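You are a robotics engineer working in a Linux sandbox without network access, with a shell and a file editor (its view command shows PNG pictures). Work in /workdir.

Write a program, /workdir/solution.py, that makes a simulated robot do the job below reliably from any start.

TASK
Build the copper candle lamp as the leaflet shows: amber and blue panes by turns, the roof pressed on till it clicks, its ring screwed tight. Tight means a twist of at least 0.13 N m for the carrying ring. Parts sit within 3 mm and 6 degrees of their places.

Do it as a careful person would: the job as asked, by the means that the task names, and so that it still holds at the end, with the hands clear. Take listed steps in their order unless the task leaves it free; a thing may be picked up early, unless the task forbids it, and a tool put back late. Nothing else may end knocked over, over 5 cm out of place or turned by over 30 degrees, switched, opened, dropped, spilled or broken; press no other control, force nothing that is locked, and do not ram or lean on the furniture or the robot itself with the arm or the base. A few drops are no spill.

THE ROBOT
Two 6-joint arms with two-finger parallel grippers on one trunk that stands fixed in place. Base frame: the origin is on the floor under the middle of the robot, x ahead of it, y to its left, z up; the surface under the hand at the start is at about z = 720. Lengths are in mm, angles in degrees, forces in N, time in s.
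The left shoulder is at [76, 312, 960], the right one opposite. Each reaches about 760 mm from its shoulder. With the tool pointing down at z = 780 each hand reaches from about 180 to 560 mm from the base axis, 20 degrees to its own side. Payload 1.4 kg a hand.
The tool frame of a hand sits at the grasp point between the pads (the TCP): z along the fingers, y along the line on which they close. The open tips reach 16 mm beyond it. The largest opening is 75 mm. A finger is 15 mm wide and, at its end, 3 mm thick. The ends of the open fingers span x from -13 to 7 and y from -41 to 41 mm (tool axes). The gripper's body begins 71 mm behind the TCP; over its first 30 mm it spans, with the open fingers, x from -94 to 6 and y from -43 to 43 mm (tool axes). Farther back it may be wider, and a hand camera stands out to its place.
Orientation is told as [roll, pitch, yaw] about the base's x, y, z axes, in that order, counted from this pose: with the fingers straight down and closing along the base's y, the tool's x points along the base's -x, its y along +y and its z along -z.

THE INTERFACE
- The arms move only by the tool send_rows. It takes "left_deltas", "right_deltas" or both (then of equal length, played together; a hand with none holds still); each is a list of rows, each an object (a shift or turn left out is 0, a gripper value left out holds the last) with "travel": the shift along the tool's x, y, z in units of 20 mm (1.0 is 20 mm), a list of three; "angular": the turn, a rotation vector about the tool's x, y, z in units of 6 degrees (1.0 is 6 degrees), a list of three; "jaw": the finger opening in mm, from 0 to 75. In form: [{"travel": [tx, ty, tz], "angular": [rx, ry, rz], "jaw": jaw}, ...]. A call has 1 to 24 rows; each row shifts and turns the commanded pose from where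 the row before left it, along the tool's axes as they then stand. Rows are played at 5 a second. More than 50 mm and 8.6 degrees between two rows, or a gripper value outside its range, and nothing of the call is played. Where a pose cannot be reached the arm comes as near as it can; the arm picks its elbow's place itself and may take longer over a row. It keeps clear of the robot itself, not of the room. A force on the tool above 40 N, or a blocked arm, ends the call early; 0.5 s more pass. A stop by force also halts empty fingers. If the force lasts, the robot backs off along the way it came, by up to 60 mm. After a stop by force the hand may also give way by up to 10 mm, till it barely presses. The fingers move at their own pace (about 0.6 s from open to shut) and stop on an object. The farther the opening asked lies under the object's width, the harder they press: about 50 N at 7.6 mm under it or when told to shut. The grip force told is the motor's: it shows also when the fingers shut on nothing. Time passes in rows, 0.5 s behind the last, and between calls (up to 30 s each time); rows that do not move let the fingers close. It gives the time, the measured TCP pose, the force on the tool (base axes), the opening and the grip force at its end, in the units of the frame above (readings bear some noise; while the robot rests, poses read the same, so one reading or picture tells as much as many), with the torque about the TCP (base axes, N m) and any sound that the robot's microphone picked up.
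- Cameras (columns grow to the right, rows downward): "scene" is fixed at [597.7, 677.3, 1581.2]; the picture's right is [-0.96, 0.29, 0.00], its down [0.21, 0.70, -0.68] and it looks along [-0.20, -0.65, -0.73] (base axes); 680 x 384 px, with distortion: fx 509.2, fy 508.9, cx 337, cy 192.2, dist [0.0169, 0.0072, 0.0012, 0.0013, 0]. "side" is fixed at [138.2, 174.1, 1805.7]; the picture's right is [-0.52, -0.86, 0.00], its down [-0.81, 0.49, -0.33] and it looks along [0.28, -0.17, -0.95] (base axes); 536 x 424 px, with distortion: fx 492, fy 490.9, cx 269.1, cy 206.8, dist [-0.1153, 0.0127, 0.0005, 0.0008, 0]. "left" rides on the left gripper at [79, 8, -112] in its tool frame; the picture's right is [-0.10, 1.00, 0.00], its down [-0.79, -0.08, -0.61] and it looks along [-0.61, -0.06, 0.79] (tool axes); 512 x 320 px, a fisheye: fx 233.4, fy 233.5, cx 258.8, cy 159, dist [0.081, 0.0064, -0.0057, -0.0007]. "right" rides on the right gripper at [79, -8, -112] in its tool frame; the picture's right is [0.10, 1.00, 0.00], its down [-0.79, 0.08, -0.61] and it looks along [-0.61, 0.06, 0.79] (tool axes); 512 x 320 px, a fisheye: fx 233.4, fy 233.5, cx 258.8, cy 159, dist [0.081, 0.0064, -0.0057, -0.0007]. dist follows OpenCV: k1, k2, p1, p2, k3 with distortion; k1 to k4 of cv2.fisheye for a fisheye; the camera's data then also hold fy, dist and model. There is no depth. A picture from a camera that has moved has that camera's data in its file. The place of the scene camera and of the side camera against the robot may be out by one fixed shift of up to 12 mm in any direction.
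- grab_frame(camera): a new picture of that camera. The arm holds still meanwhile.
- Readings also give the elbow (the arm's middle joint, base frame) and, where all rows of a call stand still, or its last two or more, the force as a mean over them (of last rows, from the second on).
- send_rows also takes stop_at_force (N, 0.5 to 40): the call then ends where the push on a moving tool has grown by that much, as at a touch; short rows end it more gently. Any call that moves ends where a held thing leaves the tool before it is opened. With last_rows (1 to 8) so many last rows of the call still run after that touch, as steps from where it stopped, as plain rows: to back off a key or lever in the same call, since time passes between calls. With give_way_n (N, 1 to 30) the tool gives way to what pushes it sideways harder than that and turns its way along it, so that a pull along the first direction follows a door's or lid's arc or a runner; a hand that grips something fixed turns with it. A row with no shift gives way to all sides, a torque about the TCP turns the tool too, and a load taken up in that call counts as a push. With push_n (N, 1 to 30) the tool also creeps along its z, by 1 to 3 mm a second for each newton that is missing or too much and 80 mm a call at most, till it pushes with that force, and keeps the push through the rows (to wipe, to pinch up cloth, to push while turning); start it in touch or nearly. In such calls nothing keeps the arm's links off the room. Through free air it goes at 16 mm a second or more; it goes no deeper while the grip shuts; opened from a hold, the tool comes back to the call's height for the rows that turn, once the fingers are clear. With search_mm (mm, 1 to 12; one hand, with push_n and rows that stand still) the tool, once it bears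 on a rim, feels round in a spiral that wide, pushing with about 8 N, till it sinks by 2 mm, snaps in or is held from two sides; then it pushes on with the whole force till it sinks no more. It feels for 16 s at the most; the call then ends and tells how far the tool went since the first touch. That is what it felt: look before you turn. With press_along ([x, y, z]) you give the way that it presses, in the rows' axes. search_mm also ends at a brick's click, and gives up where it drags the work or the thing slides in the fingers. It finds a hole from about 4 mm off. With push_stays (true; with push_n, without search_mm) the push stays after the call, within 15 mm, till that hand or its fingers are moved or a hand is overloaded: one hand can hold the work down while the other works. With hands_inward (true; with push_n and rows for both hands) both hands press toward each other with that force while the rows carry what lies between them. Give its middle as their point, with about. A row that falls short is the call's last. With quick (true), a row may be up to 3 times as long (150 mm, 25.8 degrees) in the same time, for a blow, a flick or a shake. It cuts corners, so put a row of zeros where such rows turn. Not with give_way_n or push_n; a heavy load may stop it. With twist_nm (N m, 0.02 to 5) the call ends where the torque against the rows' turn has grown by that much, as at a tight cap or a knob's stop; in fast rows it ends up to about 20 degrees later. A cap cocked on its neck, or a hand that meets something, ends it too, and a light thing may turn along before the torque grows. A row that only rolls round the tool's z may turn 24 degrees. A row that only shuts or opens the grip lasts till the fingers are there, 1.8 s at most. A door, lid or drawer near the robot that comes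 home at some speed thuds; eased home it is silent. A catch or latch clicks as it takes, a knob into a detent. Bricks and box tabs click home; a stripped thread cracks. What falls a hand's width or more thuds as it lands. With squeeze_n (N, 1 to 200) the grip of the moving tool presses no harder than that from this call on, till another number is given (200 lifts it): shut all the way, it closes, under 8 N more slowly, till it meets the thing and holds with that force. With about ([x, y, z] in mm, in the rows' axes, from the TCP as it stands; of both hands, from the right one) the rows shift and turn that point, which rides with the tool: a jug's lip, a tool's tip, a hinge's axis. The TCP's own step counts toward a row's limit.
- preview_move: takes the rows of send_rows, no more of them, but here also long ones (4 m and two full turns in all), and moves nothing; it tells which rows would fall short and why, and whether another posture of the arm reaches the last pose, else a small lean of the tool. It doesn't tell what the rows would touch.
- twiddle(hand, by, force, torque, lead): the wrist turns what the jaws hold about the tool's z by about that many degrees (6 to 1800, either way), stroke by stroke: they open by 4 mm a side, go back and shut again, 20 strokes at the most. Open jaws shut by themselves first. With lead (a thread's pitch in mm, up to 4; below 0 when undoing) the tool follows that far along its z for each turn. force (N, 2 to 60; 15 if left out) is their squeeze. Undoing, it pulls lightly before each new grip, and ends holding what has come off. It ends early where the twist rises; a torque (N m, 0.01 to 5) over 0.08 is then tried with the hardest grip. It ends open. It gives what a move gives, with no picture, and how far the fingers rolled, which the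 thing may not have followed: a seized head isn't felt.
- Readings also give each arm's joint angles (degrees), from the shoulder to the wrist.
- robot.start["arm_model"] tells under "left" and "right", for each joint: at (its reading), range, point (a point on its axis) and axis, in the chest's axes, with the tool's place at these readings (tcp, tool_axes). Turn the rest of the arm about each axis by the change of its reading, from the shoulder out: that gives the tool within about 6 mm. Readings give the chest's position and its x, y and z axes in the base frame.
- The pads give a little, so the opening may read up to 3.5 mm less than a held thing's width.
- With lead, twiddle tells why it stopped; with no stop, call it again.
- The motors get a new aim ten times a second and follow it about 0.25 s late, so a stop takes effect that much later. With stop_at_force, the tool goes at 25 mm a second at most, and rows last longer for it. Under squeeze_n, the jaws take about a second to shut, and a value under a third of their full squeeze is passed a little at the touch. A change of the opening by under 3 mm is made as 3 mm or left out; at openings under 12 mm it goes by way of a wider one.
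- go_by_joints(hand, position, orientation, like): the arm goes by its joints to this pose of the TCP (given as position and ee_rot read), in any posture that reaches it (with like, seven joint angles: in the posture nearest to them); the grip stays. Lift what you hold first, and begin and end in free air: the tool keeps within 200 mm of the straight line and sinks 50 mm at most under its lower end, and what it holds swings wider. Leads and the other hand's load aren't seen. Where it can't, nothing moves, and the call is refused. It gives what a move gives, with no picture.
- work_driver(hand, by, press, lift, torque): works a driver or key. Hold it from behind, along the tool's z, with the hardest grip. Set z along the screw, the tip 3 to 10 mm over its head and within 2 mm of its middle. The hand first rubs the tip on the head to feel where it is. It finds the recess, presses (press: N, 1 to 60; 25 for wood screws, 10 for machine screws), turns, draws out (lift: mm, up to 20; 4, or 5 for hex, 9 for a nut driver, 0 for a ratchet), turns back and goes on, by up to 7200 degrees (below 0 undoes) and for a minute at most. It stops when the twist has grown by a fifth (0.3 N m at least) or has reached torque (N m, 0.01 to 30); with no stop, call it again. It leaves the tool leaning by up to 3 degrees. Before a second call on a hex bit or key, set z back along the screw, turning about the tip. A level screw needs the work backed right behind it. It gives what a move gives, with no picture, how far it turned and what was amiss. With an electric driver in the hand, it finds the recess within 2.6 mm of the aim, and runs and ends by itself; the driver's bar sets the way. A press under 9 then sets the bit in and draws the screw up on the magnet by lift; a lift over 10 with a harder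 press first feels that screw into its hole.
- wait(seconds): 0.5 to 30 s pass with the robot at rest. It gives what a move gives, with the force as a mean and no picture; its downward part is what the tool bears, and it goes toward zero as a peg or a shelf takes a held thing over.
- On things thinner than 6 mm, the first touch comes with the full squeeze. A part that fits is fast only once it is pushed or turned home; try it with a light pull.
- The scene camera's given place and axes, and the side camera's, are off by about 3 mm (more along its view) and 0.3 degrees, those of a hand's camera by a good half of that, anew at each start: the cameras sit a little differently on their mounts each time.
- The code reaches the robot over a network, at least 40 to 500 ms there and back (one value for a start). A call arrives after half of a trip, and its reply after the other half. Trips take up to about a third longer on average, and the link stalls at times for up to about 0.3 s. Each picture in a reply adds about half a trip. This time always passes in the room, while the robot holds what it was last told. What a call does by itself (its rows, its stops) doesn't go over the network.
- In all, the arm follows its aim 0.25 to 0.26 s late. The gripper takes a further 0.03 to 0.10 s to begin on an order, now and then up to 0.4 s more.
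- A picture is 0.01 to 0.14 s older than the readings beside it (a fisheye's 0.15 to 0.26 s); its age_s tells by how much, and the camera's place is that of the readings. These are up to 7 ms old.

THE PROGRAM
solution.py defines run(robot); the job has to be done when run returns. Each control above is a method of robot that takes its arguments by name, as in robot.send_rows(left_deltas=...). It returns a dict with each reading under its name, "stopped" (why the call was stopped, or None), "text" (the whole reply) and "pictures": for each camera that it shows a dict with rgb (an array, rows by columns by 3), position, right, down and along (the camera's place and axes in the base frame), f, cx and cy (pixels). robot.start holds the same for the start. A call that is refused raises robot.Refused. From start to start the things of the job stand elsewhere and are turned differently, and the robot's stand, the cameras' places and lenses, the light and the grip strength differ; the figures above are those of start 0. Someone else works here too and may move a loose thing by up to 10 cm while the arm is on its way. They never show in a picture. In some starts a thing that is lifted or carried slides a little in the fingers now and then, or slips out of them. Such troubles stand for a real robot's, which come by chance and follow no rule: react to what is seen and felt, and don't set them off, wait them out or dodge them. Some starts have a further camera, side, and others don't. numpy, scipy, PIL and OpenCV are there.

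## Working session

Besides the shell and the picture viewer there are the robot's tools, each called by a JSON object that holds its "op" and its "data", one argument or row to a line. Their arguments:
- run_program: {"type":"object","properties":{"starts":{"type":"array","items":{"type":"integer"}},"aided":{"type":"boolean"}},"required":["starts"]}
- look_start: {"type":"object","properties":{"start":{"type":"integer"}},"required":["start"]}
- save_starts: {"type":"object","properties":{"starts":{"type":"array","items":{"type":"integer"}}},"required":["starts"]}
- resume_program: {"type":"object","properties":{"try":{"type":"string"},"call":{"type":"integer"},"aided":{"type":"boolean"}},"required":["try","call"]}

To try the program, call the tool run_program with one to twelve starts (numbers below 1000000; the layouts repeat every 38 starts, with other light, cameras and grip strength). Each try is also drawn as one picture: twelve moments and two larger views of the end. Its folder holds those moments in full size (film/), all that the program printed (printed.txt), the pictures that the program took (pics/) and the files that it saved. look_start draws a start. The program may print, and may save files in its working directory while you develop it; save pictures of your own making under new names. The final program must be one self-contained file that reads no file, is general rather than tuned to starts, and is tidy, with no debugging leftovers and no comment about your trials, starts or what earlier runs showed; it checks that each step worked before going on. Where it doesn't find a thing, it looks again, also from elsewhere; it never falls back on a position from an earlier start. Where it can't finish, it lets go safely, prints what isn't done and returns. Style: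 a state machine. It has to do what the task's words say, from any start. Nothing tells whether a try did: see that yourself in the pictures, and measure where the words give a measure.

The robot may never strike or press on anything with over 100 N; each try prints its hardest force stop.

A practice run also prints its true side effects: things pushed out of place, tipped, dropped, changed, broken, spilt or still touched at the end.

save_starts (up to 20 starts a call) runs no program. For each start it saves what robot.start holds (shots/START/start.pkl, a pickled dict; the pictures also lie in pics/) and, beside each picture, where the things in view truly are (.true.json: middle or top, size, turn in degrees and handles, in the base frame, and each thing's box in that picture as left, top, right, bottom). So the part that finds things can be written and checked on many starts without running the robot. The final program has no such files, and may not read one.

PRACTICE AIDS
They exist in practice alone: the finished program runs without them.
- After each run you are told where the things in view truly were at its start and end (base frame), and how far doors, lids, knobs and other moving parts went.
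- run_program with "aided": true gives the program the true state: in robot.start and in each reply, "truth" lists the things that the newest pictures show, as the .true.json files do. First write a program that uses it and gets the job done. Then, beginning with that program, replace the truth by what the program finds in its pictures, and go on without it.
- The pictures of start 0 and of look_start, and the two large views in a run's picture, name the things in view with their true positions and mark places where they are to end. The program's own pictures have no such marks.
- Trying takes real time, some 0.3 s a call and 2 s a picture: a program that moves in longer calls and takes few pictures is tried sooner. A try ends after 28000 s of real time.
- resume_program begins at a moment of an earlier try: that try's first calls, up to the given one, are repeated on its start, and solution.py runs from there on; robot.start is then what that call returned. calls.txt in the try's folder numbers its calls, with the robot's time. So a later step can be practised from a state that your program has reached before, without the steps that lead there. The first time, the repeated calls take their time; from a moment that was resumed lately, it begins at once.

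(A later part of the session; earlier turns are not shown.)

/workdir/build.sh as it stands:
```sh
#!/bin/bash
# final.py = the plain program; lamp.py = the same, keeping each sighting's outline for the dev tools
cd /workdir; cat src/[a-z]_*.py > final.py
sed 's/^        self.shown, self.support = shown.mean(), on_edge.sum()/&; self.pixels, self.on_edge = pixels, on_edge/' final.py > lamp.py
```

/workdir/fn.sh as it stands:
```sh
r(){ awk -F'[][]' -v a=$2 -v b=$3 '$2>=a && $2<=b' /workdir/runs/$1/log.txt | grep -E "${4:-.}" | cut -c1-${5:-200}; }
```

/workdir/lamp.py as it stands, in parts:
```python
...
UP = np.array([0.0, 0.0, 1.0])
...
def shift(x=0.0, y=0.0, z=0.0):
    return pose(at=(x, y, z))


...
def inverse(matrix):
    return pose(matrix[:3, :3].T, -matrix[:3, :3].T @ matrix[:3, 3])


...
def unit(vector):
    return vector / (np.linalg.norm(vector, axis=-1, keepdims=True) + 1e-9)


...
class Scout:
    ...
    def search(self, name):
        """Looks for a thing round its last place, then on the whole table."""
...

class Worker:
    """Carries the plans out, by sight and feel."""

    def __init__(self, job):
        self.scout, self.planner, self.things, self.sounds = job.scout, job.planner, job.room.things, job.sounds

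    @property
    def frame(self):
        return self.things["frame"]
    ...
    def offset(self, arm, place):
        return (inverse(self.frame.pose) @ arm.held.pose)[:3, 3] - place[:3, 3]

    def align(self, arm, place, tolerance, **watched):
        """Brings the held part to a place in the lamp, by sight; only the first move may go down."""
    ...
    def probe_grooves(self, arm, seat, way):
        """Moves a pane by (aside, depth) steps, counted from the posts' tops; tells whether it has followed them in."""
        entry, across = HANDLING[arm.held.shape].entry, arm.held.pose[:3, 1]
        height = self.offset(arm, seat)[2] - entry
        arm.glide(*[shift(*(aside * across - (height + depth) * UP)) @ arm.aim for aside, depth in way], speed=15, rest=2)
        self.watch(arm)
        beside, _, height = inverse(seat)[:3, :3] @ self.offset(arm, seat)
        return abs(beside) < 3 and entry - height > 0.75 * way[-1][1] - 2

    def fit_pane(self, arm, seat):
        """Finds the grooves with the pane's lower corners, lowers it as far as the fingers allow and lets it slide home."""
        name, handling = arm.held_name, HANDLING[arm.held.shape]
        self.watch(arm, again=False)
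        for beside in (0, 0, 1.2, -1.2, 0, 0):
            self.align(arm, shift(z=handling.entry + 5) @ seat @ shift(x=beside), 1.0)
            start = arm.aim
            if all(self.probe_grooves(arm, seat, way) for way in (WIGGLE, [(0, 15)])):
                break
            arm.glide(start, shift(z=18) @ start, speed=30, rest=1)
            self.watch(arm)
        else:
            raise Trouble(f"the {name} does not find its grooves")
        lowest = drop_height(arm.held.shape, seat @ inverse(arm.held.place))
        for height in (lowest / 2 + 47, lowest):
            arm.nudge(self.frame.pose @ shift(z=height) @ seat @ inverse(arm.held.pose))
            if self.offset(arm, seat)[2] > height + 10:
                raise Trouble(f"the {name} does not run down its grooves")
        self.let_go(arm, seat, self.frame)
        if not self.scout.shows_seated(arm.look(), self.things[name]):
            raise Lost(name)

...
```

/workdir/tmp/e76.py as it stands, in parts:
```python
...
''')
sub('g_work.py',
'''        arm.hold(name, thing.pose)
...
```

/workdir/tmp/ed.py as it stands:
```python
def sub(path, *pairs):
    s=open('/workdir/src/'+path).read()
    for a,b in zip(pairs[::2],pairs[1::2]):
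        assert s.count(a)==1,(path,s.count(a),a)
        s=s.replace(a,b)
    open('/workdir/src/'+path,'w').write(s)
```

{"op": "run_program", "data": {
  "starts": [8,9,10,11,12,13,14,15,16,17],
  "aided": true
}}

```text
start 8: the program ran to its end; ended at 979 s after 627 calls; force stops 0; side effects: none; picture: runs/079_start8/film.png
truly, at the start (base frame, mm): copper frame middle [547.0, 30.0, 780.0], turned -3.0 degrees; candle holder middle [389.0, 34.0, 743.0], turned -109.0 degrees; short candle middle [395.0, 136.0, 750.0], turned 139.0 degrees; amber pane middle [500.0, 271.0, 777.0], turned -91.0 degrees; blue pane middle [498.0, 185.0, 777.0], turned -91.0 degrees; amber pane middle [548.0, 185.0, 777.0], turned -91.0 degrees; blue pane middle [550.0, 271.0, 777.0], turned -91.0 degrees; amber pane middle [600.0, 270.0, 777.0], turned -91.0 degrees; blue pane middle [598.0, 184.0, 777.0], turned -91.0 degrees; copper roof middle [611.0, -257.0, 765.0], turned -96.0 degrees; carrying ring middle [424.0, -71.0, 728.0], turned 96.0 degrees; button peg middle [490.0, 490.0, 748.0], turned 180.0 degrees; drilled stile middle [440.0, 750.0, 738.0], turned -90.0 degrees; button peg middle [540.0, 490.0, 748.0], turned 180.0 degrees; plain stile middle [515.0, 750.0, 738.0], turned -90.0 degrees; cedar rail middle [595.0, 490.0, 801.0], turned -90.0 degrees
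truly, at the end (base frame, mm): copper frame middle [438.0, 54.0, 780.0], turned -22.0 degrees; candle holder middle [437.0, 54.0, 756.0], turned -175.0 degrees; short candle middle [437.0, 53.0, 791.0], turned 113.0 degrees; amber pane middle [492.0, 61.0, 789.0], turned -82.0 degrees; blue pane middle [384.0, 47.0, 789.0], turned -82.0 degrees; amber pane middle [405.0, 97.0, 789.0], turned -142.0 degrees; blue pane middle [458.0, 104.0, 789.0], turned 158.0 degrees; amber pane middle [418.0, 4.0, 789.0], turned -22.0 degrees; blue pane middle [471.0, 11.0, 789.0], turned -142.0 degrees; copper roof middle [438.0, 54.0, 877.0], turned -82.0 degrees; carrying ring middle [438.0, 54.0, 940.0], turned 158.0 degrees; button peg middle [490.0, 490.0, 748.0], turned 180.0 degrees; button peg middle [540.0, 490.0, 748.0], turned 180.0 degrees; cedar rail middle [595.0, 490.0, 801.0], turned -90.0 degrees; pane rack middle [549.0, 228.0, 732.0], turned -91.0 degrees; rail rack middle [575.0, 490.0, 733.0], turned -90.0 degrees
drops 2 [627] The lamp is built.

start 9: the program ran to its end; ended at 1177 s after 650 calls; force stops 0; side effects: none; picture: runs/079_start9/film.png
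truly, at the start (base frame, mm): copper frame middle [491.0, 27.0, 780.0], turned 49.0 degrees; candle holder middle [448.0, -167.0, 743.0], turned -89.0 degrees; short candle middle [324.0, 113.0, 750.0], turned 92.0 degrees; amber pane middle [494.0, 362.0, 777.0], turned -106.0 degrees; blue pane middle [470.0, 279.0, 777.0], turned -106.0 degrees; amber pane middle [518.0, 266.0, 777.0], turned -106.0 degrees; blue pane middle [542.0, 349.0, 777.0], turned -106.0 degrees; amber pane middle [590.0, 335.0, 777.0], turned -106.0 degrees; blue pane middle [567.0, 252.0, 777.0], turned -106.0 degrees; copper roof middle [575.0, -180.0, 765.0], turned -90.0 degrees; carrying ring middle [379.0, -215.0, 728.0], turned -80.0 degrees; pane rack middle [530.0, 307.0, 732.0], turned -106.0 degrees; button peg middle [440.0, 540.0, 748.0], turned 180.0 degrees; button peg middle [490.0, 540.0, 748.0], turned 180.0 degrees; cedar rail middle [545.0, 540.0, 801.0], turned -90.0 degrees; rail rack middle [525.0, 540.0, 733.0], turned -90.0 degrees
truly, at the end (base frame, mm): copper frame middle [391.0, 71.0, 780.0], turned 57.0 degrees; candle holder middle [390.0, 71.0, 756.0], turned -45.0 degrees; short candle middle [391.0, 71.0, 792.0], turned 114.0 degrees; amber pane middle [435.0, 41.0, 789.0], turned -124.0 degrees; blue pane middle [470.0, 279.0, 777.0], turned -106.0 degrees; amber pane middle [394.0, 124.0, 789.0], turned 176.0 degrees; blue pane middle [542.0, 349.0, 777.0], turned -106.0 degrees; amber pane middle [367.0, 57.0, 785.0], turned -64.0 degrees; blue pane middle [570.0, 251.0, 777.0], turned -106.0 degrees; copper roof middle [575.0, -180.0, 765.0], turned -90.0 degrees; carrying ring middle [379.0, -215.0, 728.0], turned -80.0 degrees; button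 peg middle [440.0, 540.0, 748.0], turned 180.0 degrees; button peg middle [490.0, 540.0, 748.0], turned 180.0 degrees; cedar rail middle [545.0, 540.0, 801.0], turned -90.0 degrees; pane rack middle [530.0, 307.0, 732.0], turned -106.0 degrees; rail rack middle [525.0, 540.0, 733.0], turned -90.0 degrees
drops 2 [650] Not done: the amber pane 1 is not put in; the blue pane 1 is not put in; t

start 10: the program ran to its end; ended at 1132 s after 683 calls; force stops 0; side effects: none; picture: runs/079_start10/film.png
truly, at the start (base frame, mm): copper frame middle [406.0, -14.0, 780.0], turned 167.0 degrees; candle holder middle [524.0, -202.0, 743.0], turned 63.0 degrees; short candle middle [358.0, 107.0, 750.0], turned -81.0 degrees; amber pane middle [414.0, 255.0, 777.0], turned -57.0 degrees; blue pane middle [461.0, 183.0, 777.0], turned -57.0 degrees; amber pane middle [503.0, 210.0, 777.0], turned -57.0 degrees; blue pane middle [456.0, 282.0, 777.0], turned -57.0 degrees; amber pane middle [497.0, 310.0, 777.0], turned -57.0 degrees; blue pane middle [544.0, 238.0, 777.0], turned -57.0 degrees; copper roof middle [499.0, -353.0, 765.0], turned -88.0 degrees; carrying ring middle [425.0, -209.0, 728.0], turned 168.0 degrees; button peg middle [390.0, 490.0, 748.0], turned 180.0 degrees; button peg middle [440.0, 490.0, 748.0], turned 180.0 degrees; cedar rail middle [495.0, 490.0, 801.0], turned -90.0 degrees; drilled stile middle [340.0, 750.0, 738.0], turned -90.0 degrees; rail rack middle [475.0, 490.0, 733.0], turned -90.0 degrees
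truly, at the end (base frame, mm): copper frame middle [412.0, -13.0, 780.0], turned 154.0 degrees; candle holder middle [412.0, -13.0, 756.0], turned 57.0 degrees; short candle middle [412.0, -13.0, 791.0], turned -90.0 degrees; amber pane middle [358.0, -17.0, 789.0], turned -86.0 degrees; blue pane middle [382.0, 32.0, 789.0], turned -146.0 degrees; amber pane middle [443.0, -58.0, 789.0], turned -146.0 degrees; blue pane middle [388.0, -62.0, 789.0], turned 154.0 degrees; amber pane middle [436.0, 35.0, 789.0], turned 154.0 degrees; blue pane middle [466.0, -10.0, 789.0], turned -86.0 degrees; copper roof middle [412.0, -13.0, 877.0], turned -26.0 degrees; carrying ring middle [412.0, -13.0, 940.0], turned 153.0 degrees; button peg middle [390.0, 490.0, 748.0], turned 180.0 degrees; cedar rail middle [495.0, 490.0, 801.0], turned -90.0 degrees; button peg middle [440.0, 490.0, 748.0], turned 180.0 degrees; rail rack middle [475.0, 490.0, 733.0], turned -90.0 degrees; cedar rail middle [555.0, 490.0, 801.0], turned -90.0 degrees
drops 5 [683] The lamp is built.

start 11: the program ran to its end; ended at 1454 s after 790 calls; force stops 0; side effects: none; picture: runs/079_start11/film.png
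truly, at the start (base frame, mm): copper frame middle [523.0, -32.0, 780.0], turned -91.0 degrees; candle holder middle [440.0, -233.0, 743.0], turned -12.0 degrees; short candle middle [382.0, -74.0, 750.0], turned -43.0 degrees; amber pane middle [469.0, 207.0, 777.0], turned -77.0 degrees; blue pane middle [488.0, 123.0, 777.0], turned -77.0 degrees; amber pane middle [537.0, 134.0, 777.0], turned -77.0 degrees; blue pane middle [518.0, 218.0, 777.0], turned -77.0 degrees; amber pane middle [567.0, 229.0, 777.0], turned -77.0 degrees; blue pane middle [586.0, 145.0, 777.0], turned -77.0 degrees; copper roof middle [625.0, -280.0, 765.0], turned -90.0 degrees; carrying ring middle [403.0, -161.0, 728.0], turned -174.0 degrees; button peg middle [490.0, 440.0, 748.0], turned 180.0 degrees; drilled stile middle [440.0, 700.0, 738.0], turned -90.0 degrees; button peg middle [540.0, 440.0, 748.0], turned 180.0 degrees; cedar rail middle [595.0, 440.0, 801.0], turned -90.0 degrees; plain stile middle [515.0, 700.0, 738.0], turned -90.0 degrees
truly, at the end (base frame, mm): copper frame middle [427.0, -11.0, 780.0], turned -92.0 degrees; candle holder middle [427.0, -11.0, 756.0], turned 104.0 degrees; short candle middle [427.0, -12.0, 791.0], turned -112.0 degrees; amber pane middle [481.0, -13.0, 789.0], turned -92.0 degrees; blue pane middle [373.0, -10.0, 789.0], turned -92.0 degrees; amber pane middle [401.0, 37.0, 789.0], turned -152.0 degrees; blue pane middle [455.0, 35.0, 789.0], turned 148.0 degrees; amber pane middle [398.0, -57.0, 789.0], turned 148.0 degrees; blue pane middle [453.0, -58.0, 789.0], turned -152.0 degrees; copper roof middle [427.0, -11.0, 877.0], turned -92.0 degrees; carrying ring middle [427.0, -11.0, 940.0], turned 147.0 degrees; button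 peg middle [490.0, 440.0, 748.0], turned 180.0 degrees; button peg middle [540.0, 440.0, 748.0], turned 180.0 degrees; cedar rail middle [595.0, 440.0, 801.0], turned -90.0 degrees; rail rack middle [575.0, 440.0, 733.0], turned -90.0 degrees; pane rack middle [528.0, 176.0, 732.0], turned -77.0 degrees
drops 5 [790] The lamp is built.

start 12: the program ran to its end; ended at 1269 s after 727 calls; force stops 0; side effects: none; picture: runs/079_start12/film.png
truly, at the start (base frame, mm): copper frame middle [364.0, 62.0, 780.0], turned 24.0 degrees; candle holder middle [247.0, 263.0, 743.0], turned 94.0 degrees; short candle middle [216.0, 70.0, 750.0], turned 133.0 degrees; amber pane middle [335.0, 329.0, 777.0], turned -91.0 degrees; blue pane middle [334.0, 243.0, 777.0], turned -91.0 degrees; amber pane middle [384.0, 242.0, 777.0], turned -91.0 degrees; blue pane middle [385.0, 328.0, 777.0], turned -91.0 degrees; amber pane middle [435.0, 328.0, 777.0], turned -91.0 degrees; blue pane middle [434.0, 242.0, 777.0], turned -91.0 degrees; copper roof middle [451.0, -133.0, 765.0], turned 177.0 degrees; carrying ring middle [349.0, -257.0, 728.0], turned -149.0 degrees; pane rack middle [384.0, 285.0, 732.0], turned -91.0 degrees; cedar rail middle [445.0, 540.0, 801.0], turned -90.0 degrees; button peg middle [340.0, 540.0, 748.0], turned 180.0 degrees; button peg middle [390.0, 540.0, 748.0], turned 180.0 degrees; cedar rail middle [505.0, 540.0, 801.0], turned -90.0 degrees
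truly, at the end (base frame, mm): copper frame middle [373.0, 72.0, 780.0], turned 11.0 degrees; candle holder middle [373.0, 71.0, 756.0], turned 107.0 degrees; short candle middle [373.0, 71.0, 791.0], turned 143.0 degrees; amber pane middle [363.0, 125.0, 789.0], turned -169.0 degrees; blue pane middle [414.0, 108.0, 789.0], turned -49.0 degrees; amber pane middle [425.0, 55.0, 789.0], turned -109.0 degrees; blue pane middle [322.0, 89.0, 789.0], turned -109.0 degrees; amber pane middle [332.0, 36.0, 789.0], turned 131.0 degrees; blue pane middle [384.0, 18.0, 789.0], turned -169.0 degrees; copper roof middle [373.0, 72.0, 877.0], turned -169.0 degrees; carrying ring middle [373.0, 72.0, 940.0], turned -28.0 degrees; cedar rail middle [445.0, 540.0, 801.0], turned -90.0 degrees; button peg middle [340.0, 540.0, 748.0], turned 180.0 degrees; pane rack middle [384.0, 285.0, 732.0], turned -91.0 degrees; button peg middle [390.0, 540.0, 748.0], turned 180.0 degrees; cedar rail middle [505.0, 540.0, 801.0], turned -90.0 degrees
drops 6 [727] The lamp is built.

start 13: the program ran to its end; ended at 1125 s after 709 calls; force stops 0; side effects: none; picture: runs/079_start13/film.png
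truly, at the start (base frame, mm): copper frame middle [322.0, -3.0, 780.0], turned -118.0 degrees; candle holder middle [399.0, -228.0, 743.0], turned 95.0 degrees; short candle middle [410.0, 147.0, 750.0], turned -34.0 degrees; amber pane middle [429.0, 335.0, 777.0], turned -101.0 degrees; blue pane middle [413.0, 251.0, 777.0], turned -101.0 degrees; amber pane middle [462.0, 242.0, 777.0], turned -101.0 degrees; blue pane middle [478.0, 326.0, 777.0], turned -101.0 degrees; amber pane middle [527.0, 317.0, 777.0], turned -101.0 degrees; blue pane middle [511.0, 232.0, 777.0], turned -101.0 degrees; copper roof middle [527.0, -86.0, 765.0], turned -94.0 degrees; carrying ring middle [385.0, -146.0, 728.0], turned -77.0 degrees; button peg middle [390.0, 640.0, 748.0], turned 180.0 degrees; button peg middle [440.0, 640.0, 748.0], turned 180.0 degrees; cedar rail middle [495.0, 640.0, 801.0], turned -90.0 degrees; rail rack middle [475.0, 640.0, 733.0], turned -90.0 degrees; cedar rail middle [555.0, 640.0, 801.0], turned -90.0 degrees
truly, at the end (base frame, mm): copper frame middle [326.0, -1.0, 780.0], turned -135.0 degrees; candle holder middle [326.0, -1.0, 756.0], turned 142.0 degrees; short candle middle [326.0, -1.0, 791.0], turned -55.0 degrees; amber pane middle [339.0, 51.0, 789.0], turned 166.0 degrees; blue pane middle [378.0, 14.0, 789.0], turned -75.0 degrees; amber pane middle [365.0, -39.0, 789.0], turned -135.0 degrees; blue pane middle [287.0, 37.0, 789.0], turned -135.0 degrees; amber pane middle [274.0, -16.0, 789.0], turned 105.0 degrees; blue pane middle [312.0, -53.0, 789.0], turned 166.0 degrees; copper roof middle [326.0, -1.0, 877.0], turned -75.0 degrees; carrying ring middle [326.0, -1.0, 940.0], turned -45.0 degrees; pane rack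 middle [470.0, 284.0, 732.0], turned -101.0 degrees; button peg middle [390.0, 640.0, 748.0], turned 180.0 degrees; cedar rail middle [495.0, 640.0, 801.0], turned -90.0 degrees; button peg middle [440.0, 640.0, 748.0], turned 180.0 degrees; cedar rail middle [555.0, 640.0, 801.0], turned -90.0 degrees
drops 5 [709] The lamp is built.

start 14: the program ran to its end; ended at 1250 s after 708 calls; force stops 0; side effects: none; picture: runs/079_start14/film.png
truly, at the start (base frame, mm): copper frame middle [481.0, 19.0, 780.0], turned -93.0 degrees; candle holder middle [603.0, -29.0, 743.0], turned -63.0 degrees; short candle middle [347.0, -34.0, 750.0], turned -76.0 degrees; amber pane middle [460.0, 316.0, 777.0], turned -82.0 degrees; blue pane middle [472.0, 231.0, 777.0], turned -82.0 degrees; amber pane middle [521.0, 237.0, 777.0], turned -82.0 degrees; blue pane middle [509.0, 323.0, 777.0], turned -82.0 degrees; amber pane middle [559.0, 329.0, 777.0], turned -82.0 degrees; blue pane middle [571.0, 244.0, 777.0], turned -82.0 degrees; copper roof middle [543.0, -229.0, 765.0], turned -90.0 degrees; carrying ring middle [380.0, -198.0, 728.0], turned -36.0 degrees; button peg middle [440.0, 540.0, 748.0], turned 180.0 degrees; button peg middle [490.0, 540.0, 748.0], turned 180.0 degrees; cedar rail middle [545.0, 540.0, 801.0], turned -90.0 degrees; rail rack middle [525.0, 540.0, 733.0], turned -90.0 degrees; cedar rail middle [605.0, 540.0, 801.0], turned -90.0 degrees
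truly, at the end (base frame, mm): copper frame middle [393.0, 55.0, 780.0], turned -83.0 degrees; candle holder middle [393.0, 55.0, 756.0], turned -52.0 degrees; short candle middle [393.0, 56.0, 791.0], turned -59.0 degrees; amber pane middle [372.0, 5.0, 789.0], turned 157.0 degrees; blue pane middle [414.0, 104.0, 789.0], turned 157.0 degrees; amber pane middle [360.0, 98.0, 789.0], turned -143.0 degrees; blue pane middle [339.0, 48.0, 789.0], turned -83.0 degrees; amber pane middle [447.0, 62.0, 789.0], turned -83.0 degrees; blue pane middle [426.0, 11.0, 789.0], turned -143.0 degrees; copper roof middle [393.0, 55.0, 877.0], turned -23.0 degrees; carrying ring middle [393.0, 55.0, 940.0], turned -24.0 degrees; button peg middle [440.0, 540.0, 748.0], turned 180.0 degrees; button peg middle [490.0, 540.0, 748.0], turned 180.0 degrees; pane rack middle [515.0, 280.0, 732.0], turned -82.0 degrees; cedar rail middle [545.0, 540.0, 801.0], turned -90.0 degrees; rail rack middle [525.0, 540.0, 733.0], turned -90.0 degrees
drops 3 [708] The lamp is built.

start 15: the program ran to its end; ended at 1175 s after 619 calls; force stops 0; side effects: none; picture: runs/079_start15/film.png
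truly, at the start (base frame, mm): copper frame middle [505.0, 19.0, 780.0], turned 94.0 degrees; candle holder middle [386.0, -43.0, 743.0], turned -11.0 degrees; short candle middle [398.0, 111.0, 750.0], turned 97.0 degrees; amber pane middle [434.0, 282.0, 777.0], turned -91.0 degrees; blue pane middle [432.0, 196.0, 777.0], turned -91.0 degrees; amber pane middle [482.0, 195.0, 777.0], turned -91.0 degrees; blue pane middle [484.0, 281.0, 777.0], turned -91.0 degrees; amber pane middle [534.0, 280.0, 777.0], turned -91.0 degrees; blue pane middle [532.0, 194.0, 777.0], turned -91.0 degrees; copper roof middle [510.0, -282.0, 765.0], turned -72.0 degrees; carrying ring middle [506.0, -136.0, 728.0], turned -27.0 degrees; button peg middle [490.0, 490.0, 748.0], turned 180.0 degrees; drilled stile middle [440.0, 750.0, 738.0], turned -90.0 degrees; button peg middle [540.0, 490.0, 748.0], turned 180.0 degrees; cedar rail middle [595.0, 490.0, 801.0], turned -90.0 degrees; plain stile middle [515.0, 750.0, 738.0], turned -90.0 degrees
truly, at the end (base frame, mm): copper frame middle [432.0, 53.0, 780.0], turned 100.0 degrees; candle holder middle [432.0, 52.0, 756.0], turned -2.0 degrees; short candle middle [432.0, 52.0, 791.0], turned 78.0 degrees; amber pane middle [379.0, 44.0, 789.0], turned -80.0 degrees; blue pane middle [397.0, 95.0, 789.0], turned -140.0 degrees; amber pane middle [467.0, 12.0, 789.0], turned -140.0 degrees; blue pane middle [413.0, 2.0, 789.0], turned 160.0 degrees; amber pane middle [451.0, 104.0, 789.0], turned 160.0 degrees; blue pane middle [486.0, 62.0, 789.0], turned -80.0 degrees; copper roof middle [432.0, 53.0, 877.0], turned -20.0 degrees; carrying ring middle [432.0, 53.0, 940.0], turned -20.0 degrees; button peg middle [490.0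, 490.0, 748.0], turned 180.0 degrees; pane rack middle [483.0, 238.0, 732.0], turned -91.0 degrees; button peg middle [540.0, 490.0, 748.0], turned 180.0 degrees; cedar rail middle [595.0, 490.0, 801.0], turned -90.0 degrees; rail rack middle [575.0, 490.0, 733.0], turned -90.0 degrees
drops 3 [619] The lamp is built.

start 16: the program ran to its end; ended at 1063 s after 616 calls; force stops 0; side effects: none; picture: runs/079_start16/film.png
truly, at the start (base frame, mm): copper frame middle [379.0, 42.0, 780.0], turned -91.0 degrees; candle holder middle [546.0, -21.0, 743.0], turned 33.0 degrees; short candle middle [332.0, 163.0, 750.0], turned 74.0 degrees; amber pane middle [416.0, 311.0, 777.0], turned -57.0 degrees; blue pane middle [463.0, 239.0, 777.0], turned -57.0 degrees; amber pane middle [505.0, 266.0, 777.0], turned -57.0 degrees; blue pane middle [458.0, 339.0, 777.0], turned -57.0 degrees; amber pane middle [500.0, 366.0, 777.0], turned -57.0 degrees; blue pane middle [547.0, 294.0, 777.0], turned -57.0 degrees; copper roof middle [567.0, -175.0, 765.0], turned -88.0 degrees; carrying ring middle [457.0, -250.0, 728.0], turned 177.0 degrees; button peg middle [440.0, 540.0, 748.0], turned 180.0 degrees; button peg middle [490.0, 540.0, 748.0], turned 180.0 degrees; cedar rail middle [545.0, 540.0, 801.0], turned -90.0 degrees; rail rack middle [525.0, 540.0, 733.0], turned -90.0 degrees; drilled stile middle [390.0, 800.0, 738.0], turned -90.0 degrees
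truly, at the end (base frame, mm): copper frame middle [384.0, 39.0, 780.0], turned -106.0 degrees; candle holder middle [385.0, 39.0, 756.0], turned 40.0 degrees; short candle middle [385.0, 39.0, 791.0], turned 69.0 degrees; amber pane middle [437.0, 25.0, 789.0], turned -106.0 degrees; blue pane middle [423.0, 77.0, 789.0], turned -45.0 degrees; amber pane middle [371.0, 91.0, 789.0], turned -166.0 degrees; blue pane middle [398.0, -13.0, 789.0], turned -166.0 degrees; amber pane middle [346.0, 2.0, 789.0], turned 134.0 degrees; blue pane middle [332.0, 54.0, 789.0], turned -106.0 degrees; copper roof middle [384.0, 39.0, 877.0], turned -46.0 degrees; carrying ring middle [384.0, 39.0, 940.0], turned -26.0 degrees; button peg middle [440.0, 540.0, 748.0], turned 180.0 degrees; pane rack middle [482.0, 303.0, 732.0], turned -57.0 degrees; button peg middle [490.0, 540.0, 748.0], turned 180.0 degrees; cedar rail middle [545.0, 540.0, 801.0], turned -90.0 degrees; rail rack middle [525.0, 540.0, 733.0], turned -90.0 degrees
drops 2 [616] The lamp is built.

start 17: the program ran to its end; ended at 1031 s after 638 calls; force stops 0; side effects: none; picture: runs/079_start17/film.png
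truly, at the start (base frame, mm): copper frame middle [500.0, -23.0, 780.0], turned 113.0 degrees; candle holder middle [641.0, -59.0, 743.0], turned -74.0 degrees; short candle middle [473.0, 148.0, 750.0], turned 14.0 degrees; amber pane middle [463.0, 320.0, 777.0], turned -76.0 degrees; blue pane middle [484.0, 237.0, 777.0], turned -76.0 degrees; amber pane middle [532.0, 249.0, 777.0], turned -76.0 degrees; blue pane middle [511.0, 332.0, 777.0], turned -76.0 degrees; amber pane middle [560.0, 345.0, 777.0], turned -76.0 degrees; blue pane middle [581.0, 261.0, 777.0], turned -76.0 degrees; copper roof middle [527.0, -311.0, 765.0], turned 86.0 degrees; carrying ring middle [432.0, -184.0, 728.0], turned 82.0 degrees; button peg middle [490.0, 540.0, 748.0], turned 180.0 degrees; button peg middle [540.0, 540.0, 748.0], turned 180.0 degrees; cedar rail middle [595.0, 540.0, 801.0], turned -90.0 degrees
truly, at the end (base frame, mm): copper frame middle [433.0, 51.0, 780.0], turned 101.0 degrees; candle holder middle [434.0, 51.0, 756.0], turned -109.0 degrees; short candle middle [434.0, 51.0, 791.0], turned -51.0 degrees; amber pane middle [415.0, -1.0, 789.0], turned 161.0 degrees; blue pane middle [451.0, 101.0, 789.0], turned 161.0 degrees; amber pane middle [398.0, 91.0, 789.0], turned -139.0 degrees; blue pane middle [469.0, 10.0, 789.0], turned -139.0 degrees; amber pane middle [487.0, 60.0, 789.0], turned -79.0 degrees; blue pane middle [380.0, 40.0, 789.0], turned -79.0 degrees; copper roof middle [433.0, 51.0, 877.0], turned 101.0 degrees; carrying ring middle [433.0, 51.0, 940.0], turned 161.0 degrees; button peg middle [490.0, 540.0, 748.0], turned 180.0 degrees; pane rack middle [522.0, 291.0, 732.0], turned -76.0 degrees; button peg middle [540.0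, 540.0, 748.0], turned 180.0 degrees; cedar rail middle [595.0, 540.0, 801.0], turned -90.0 degrees; rail rack middle [575.0, 540.0, 733.0], turned -90.0 degrees
drops 3 [638] The lamp is built.
```

```bash
cd /workdir; grep -E "STATE (pick|move|slide|with|hand|put)|Setback|DROP|FOUND|STOP" runs/079_start9/log.txt | cut -c1-170 | sed -n 5,60p; echo; for s in 8 10 11 12 13 14 15 16 17; do echo "$s: $(grep Setback runs/079_start$s/log.txt | grep -v slipped | cut -c1-90 | sed 's/Setback: the//' | tr '\n' ';')"; done
```

```text
[101] STATE slide_frame ['amber pane 1'] frame right 0.40 meet=False spot=[391.0 80.0 720.0 yaw 56.4 tilt 0.0] t=139
[117] STATE pick ['amber pane 1'] amber pane 1 left 0.40 meet=False spot=None t=165
[130] DROP amber pane 1 4
[133] Setback: the amber pane 1 has slipped out of the fingers
[143] FOUND amber pane 1 [681.8 321.4 718.2 yaw 163.2 tilt 72.2] parent False
[143] STATE pick ['amber pane 1'] amber pane 3 left 0.00 meet=False spot=None t=203
[151] DROP amber pane 3 2
[154] Setback: the amber pane 3 has slipped out of the fingers
[166] FOUND amber pane 3 [488.8 367.2 726.9 yaw 165.2 tilt 0.4] parent True
[166] STATE pick ['amber pane 1'] amber pane 2 left 0.00 meet=False spot=None t=266
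[176] STATE put_in ['amber pane 1'] amber pane 2 left 0.00 meet=False spot=None t=300
[195] STATE pick ['amber pane 1'] amber pane 3 left 0.00 meet=False spot=None t=319
[205] STATE put_in ['amber pane 1'] amber pane 3 left 0.00 meet=False spot=None t=332
[222] STATE pick ['amber pane 1'] amber pane 1 left 0.39 meet=True spot=None t=352
[237] STATE hand_over ['amber pane 1'] amber pane 1 left 0.39 meet=True spot=None t=371
[250] STATE put_in ['amber pane 1'] amber pane 1 left 0.39 meet=True spot=None t=392
[282] Setback: the amber pane 1 is not where it was
[340] Setback: the amber pane 1 is nowhere to be seen
[401] Setback: the amber pane 1 is nowhere to be seen
[464] Setback: the amber pane 1 is nowhere to be seen
[520] Setback: the amber pane 1 is nowhere to be seen
[583] Setback: the amber pane 1 is nowhere to be seen
[646] Setback: the amber pane 1 is nowhere to be seen
[646] STATE withdraw ['amber pane 1'] amber pane 1 left 0.39 meet=True spot=None t=1168

8: [250]  amber pane 1 does not show as it was held;
10: [401]  roof is not where it was;
11: [403]  blue pane 3 is not where it was;
12: [403]  left arm finds no free way;[521]  ring is not where it was;
13: [587]  ring is not where it was;[615]  ring is not where it was;[687]  ring is not where it was;
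14: [90]  candle is not where it was;[104]  candle is not where it was;[366]  blue pane 2 does not show as it was held;
15: 
16: 
17: [85]  candle is not where it was;
```

```bash
cd /workdir && . ./fn.sh; r 079_start9 236 300 "held|rel|jaws|cand|Setback" 180
```

```text
[237]   see held amber pane 1 0.81/0.78 ('grip', array([-21.5,   1.2,  29.9]), 'tilt 67.8') 
[238]   jaws right 66 -> 65.5 N 0.0
[241]   see held amber pane 1 0.89/0.87 ('grip', array([-20.3,   1. ,  39.4]), 'tilt 103.2') 
[243]   see held amber pane 1 0.91/0.85 ('grip', array([-20.6,   1.6,  40.1]), 'tilt 103.0') 
[245]   see held amber pane 1 0.89/0.83 ('grip', array([-20.5,   1.6,  39.4]), 'tilt 103.2') 
[247]   jaws right 0 -> 52.6 N 14.8
[248]   jaws left 66 -> 66.2 N 0.1
[250]   see held amber pane 1 0.85/0.60 ('grip', array([25.2, -1.3, 41. ]), 'tilt 76.8') 
[253]   see held amber pane 1 0.76/0.85 ('grip', array([21.9, -0.1, 36.8]), 'tilt 1.8') 
[253]   rel [-44.3 29.5 137.2 yaw -29.8 tilt 1.7] F [1.8, 0.7, 0.4] lag [-2.3  1.4 -1.4] true [-48. -20.] z134.0 t1 ft0
[255]   see held amber pane 1 0.65/0.85 ('grip', array([22. , -0.1, 36.8]), 'tilt 0.4') 
[255]   rel [-45.5 29.2 123.3 yaw -30.2 tilt 0.2] F [-1.5, -2.2, 0.9] lag [-1.2  1.6  0.3] true [-48. -20.] z120.0 t1 ft0
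[257]   see held amber pane 1 0.68/0.85 ('grip', array([21.9, -0.1, 36.8]), 'tilt 0.5') 
[257]   rel [-45.4 28.3 122.9 yaw -30.2 tilt 0.4] F [-2.6, -2.1, 0.4] lag [-1.1  2.4 -0.7] true [-47. -21.] z120.0 t1 ft0
[259]   see held amber pane 1 0.70/0.85 ('grip', array([21.9, -0.2, 36.8]), 'tilt 0.3') 
[259]   rel [-46.5 27.3 123.2 yaw -30.4 tilt 0.1] F [-1.6, -2.0, -0.8] lag [-0.9  2.3 -1.3] true [-46. -22.] z120.0 t1 ft0
[261]   see held amber pane 1 0.70/0.85 ('grip', array([23.3, -0.2, 36. ]), 'tilt 0.7') 
[261]   rel [-43.3 26.1 122.4 yaw -30.1 tilt 0.8] F [0.8, 2.1, 7.5] lag [1.9 4.6 6.1] true [-43. -19.] z119.0 t2 ft0
[263]   see held amber pane 1 0.58/0.84 ('grip', array([23.3, -0.2, 36. ]), 'tilt 2.1') 
[263]   rel [-50.4 27.2 141.2 yaw -30.7 tilt 2.1] F [0.2, 0.7, 0.2] lag [-0.6  1.4 -1.6] true [-46. -25.] z137.0 t3 ft0
[265]   see held amber pane 1 0.69/0.86 ('grip', array([23.3, -0.2, 36. ]), 'tilt 0.7') 
[265]   rel [-48.8 27.3 120.3 yaw -29.2 tilt 0.6] F [1.9, 2.7, 0.6] lag [-1.3 -0.3 -1.8] true [-47. -23.] z118.0 t2 ft0
[267]   see held amber pane 1 0.66/0.85 ('grip', array([23.3, -0.2, 36. ]), 'tilt 0.4') 
[267]   rel [-46.7 27.3 123.1 yaw -29.4 tilt 0.4] F [2.0, 1.9, -0.3] lag [-1.2 -0.1 -2.4] true [-47. -22.] z120.0 t1 ft0
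[269]   see held amber pane 1 0.65/0.85 ('grip', array([23.3, -0.2, 36. ]), 'tilt 0.7') 
[269]   rel [-42.6 26.6 117.4 yaw -29.7 tilt 0.6] F [1.1, 1.1, 0.5] lag [1.2 0.9 0.8] true [-45. -19.] z115.0 t1 ft0
[271]   see held amber pane 1 0.62/0.84 ('grip', array([23.3, -0.1, 36. ]), 'tilt 0.3') 
[271]   rel [-43.0 27.7 142.4 yaw -31.4 tilt 0.3] F [0.5, 0.3, 0.9] lag [ 0.8  0.8 -2.2] true [-45. -20.] z138.0 t1 ft0
[273]   see held amber pane 1 0.65/0.86 ('grip', array([23.3, -0.2, 36. ]), 'tilt 0.2') 
[273]   rel [-45.1 25.6 122.4 yaw -29.1 tilt 0.1] F [0.7, 2.7, 1.2] lag [-0.7  1.6  0.6] true [-44. -21.] z120.0 t1 ft0
[275]   see held amber pane 1 0.62/0.85 ('grip', array([23.3, -0.2, 36. ]), 'tilt 0.5') 
[275]   rel [-44.8 23.7 114.8 yaw -29.0 tilt 0.4] F [1.5, 2.9, 0.5] lag [-0.   1.3  1.7] true [-43. -22.] z112.0 t1 ft0
[277]   see held amber pane 1 0.61/0.86 ('grip', array([23.3, -0.2, 36. ]), 'tilt 0.4') 
[277]   rel [-44.5 24.3 104.9 yaw -29.0 tilt 0.3] F [0.0, 0.3, 0.8] lag [-0.1  1.5  1.3] true [-43. -22.] z102.0 t1 ft0
[280]   jaws right 63 -> 62.3 N 0.2
[282] Setback: the amber pane 1 is not where it was
[284]   jaws left 75 -> 74.9 N 0.0
[285]   jaws right 74 -> 74.5 N 0.0
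```

```bash
cd /workdir && cat > tmp/beside.py <<'E'
import re,glob,sys,numpy as np
rows=[]
for f in sorted(glob.glob('/workdir/runs/0[4-9]*/log.txt')):
    last=None; hand=False; name=''
    for l in open(f):
        if 'STATE put_in' in l: last=[]; name=l.split('] ',2)[2]; hand='meet=True' in l
        if last is None or 'pane' not in name: continue
        m=re.search(r'rel \[(\S+) (\S+) (\S+) yaw (\S+) .*?F \[(.*?)\].*?true ?(.*)',l)
        if m:
            x,y,z=map(float,m.groups()[:3]); a=np.radians(30+60*round((np.degrees(np.arctan2(y,x))-30)/60))
            last.append((x*np.cos(a)+y*np.sin(a)-53.6,z))
        if 'jaws' in l and last:
            rows.append((last[-1][0],last[-2][0],hand,len(last),f.split('/')[-2],l.split()[0])); last=None
b=np.array([r[0] for r in rows]); h=np.array([r[2] for r in rows])
for nm,m in (('direct',~h),('handed',h)):
    print(nm,m.sum(),'mean %.2f sd %.2f'%(b[m].mean(),b[m].std()),np.histogram(b[m],np.arange(-3,3.1,.5))[0])
print([(round(r[0],1),round(r[1],1),r[2],r[3],r[4],r[5]) for r in sorted(rows)[:12]])
E
python tmp/beside.py
```

```text
direct 405 mean -0.12 sd 0.82 [ 1  0 11 37 94 87 73 70 23  6  1  1]
handed 19 mean 0.16 sd 1.36 [1 0 1 1 3 2 4 3 0 2 2 0]
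[(np.float64(-2.9), np.float64(-3.0), True, 13, '079_start9', '[280]'), (np.float64(-2.6), np.float64(-0.5), False, 24, '063_start146', '[238]'), (np.float64(-2.0), np.float64(-1.3), False, 13, '046_start104', '[276]'), (np.float64(-1.9), np.float64(-2.1), False, 7, '051_start145', '[307]'), (np.float64(-1.9), np.float64(-1.5), True, 4, '046_start105', '[258]'), (np.float64(-1.8), np.float64(-2.3), False, 13, '046_start108', '[316]'), (np.float64(-1.7), np.float64(-1.2), False, 9, '046_start108', '[351]'), (np.float64(-1.7), np.float64(-0.9), False, 9, '078_start4', '[153]'), (np.float64(-1.7), np.float64(-1.8), False, 16, '044_start86', '[288]'), (np.float64(-1.7), np.float64(-0.5), False, 16, '040_start70', '[206]'), (np.float64(-1.6), np.float64(-1.6), False, 17, '079_start8', '[322]'), (np.float64(-1.6), np.float64(-1.4), False, 14, '044_start76', '[387]')]
```

```bash
cd /workdir/tmp && python - <<'E'
from ed import sub
sub('g_work.py',
'''        """Moves a pane by (aside, depth) steps, counted from the posts' tops; tells whether it has followed them in."""''',
'''        """Moves a pane by (aside, depth) steps from the posts' tops; tells whether it has run into the grooves, not past them."""''',
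'''        beside, _, height = inverse(seat)[:3, :3] @ self.offset(arm, seat)
        return abs(beside) < 3 and entry - height > 0.75 * way[-1][1] - 2
''','''        offset = self.offset(arm, seat)
        return -2.2 < offset @ outward(seat) < 3 and entry - offset[2] > 0.75 * way[-1][1] - 2
''',
'''            self.align(arm, shift(z=handling.entry + 5) @ seat @ shift(x=beside), 1.0)
''','''            self.align(arm, shift(*beside * outward(seat) + (handling.entry + 5) * UP) @ seat, 1.0)
''',
'''class Worker:''','''def outward(seat):
    return unit(seat[:3, 3] * [1, 1, 0])


class Worker:''')
E
cd .. && ./build.sh && awk 'length>132' final.py; cp lamp.py tmp/lamp_080.py; . ./fn.sh; r 079_start13 578 596 . 150
```

```text
[579]   see frame 0.93/0.33 [317.4 -5.7 720.4 yaw -56.9 tilt 0.2] [322.0, -3.0, 780.0] y-118.0 t0
[581]   see frame 0.96/0.45 [316.0 -5.0 721.1 yaw -57.1 tilt 0.1] [322.0, -3.0, 780.0] y-118.0 t0
[583]   jaws left 0 -> 36.0 N 36.4
[584]   twist (90, 5) gone 89.2 [-2.3, 2.1, 3.6] [0.07, 0.11, 0.08]
[585]   jaws left 57 -> 56.9 N 0.0
[587]   see frame 0.88/0.31 [316.9 -5.2 720.2 yaw -57.6 tilt 0.1] [322.0, -3.0, 780.0] y-118.0 t0
[587] Setback: the ring is not where it was
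[587] STATE recover [] ring right 0.68 meet=True spot=None t=922
[589]   jaws left 69 -> 68.9 N 0.1
[591]   jaws right 47 -> 47.0 N 0.1
[593]   see frame 0.84/0.36 [318.2 -3.1 719.0 yaw -57.5 tilt 0.2] [322.0, -3.0, 780.0] y-118.0 t0
[593] FOUND ring [317.8 -3.4 915.5 yaw -21.4 tilt 0.2] parent True
[593] STATE choose [] ring right 0.68 meet=True spot=None t=930
[593] STATE screw [] ring right 0.68 meet=True spot=None t=930
[594]   jaws left 26 -> 25.4 N 0.1
[596]   see frame 0.95/0.53 [317.2 -6.0 721.1 yaw -57.2 tilt 0.2] [322.0, -3.0, 780.0] y-118.0 t0
```

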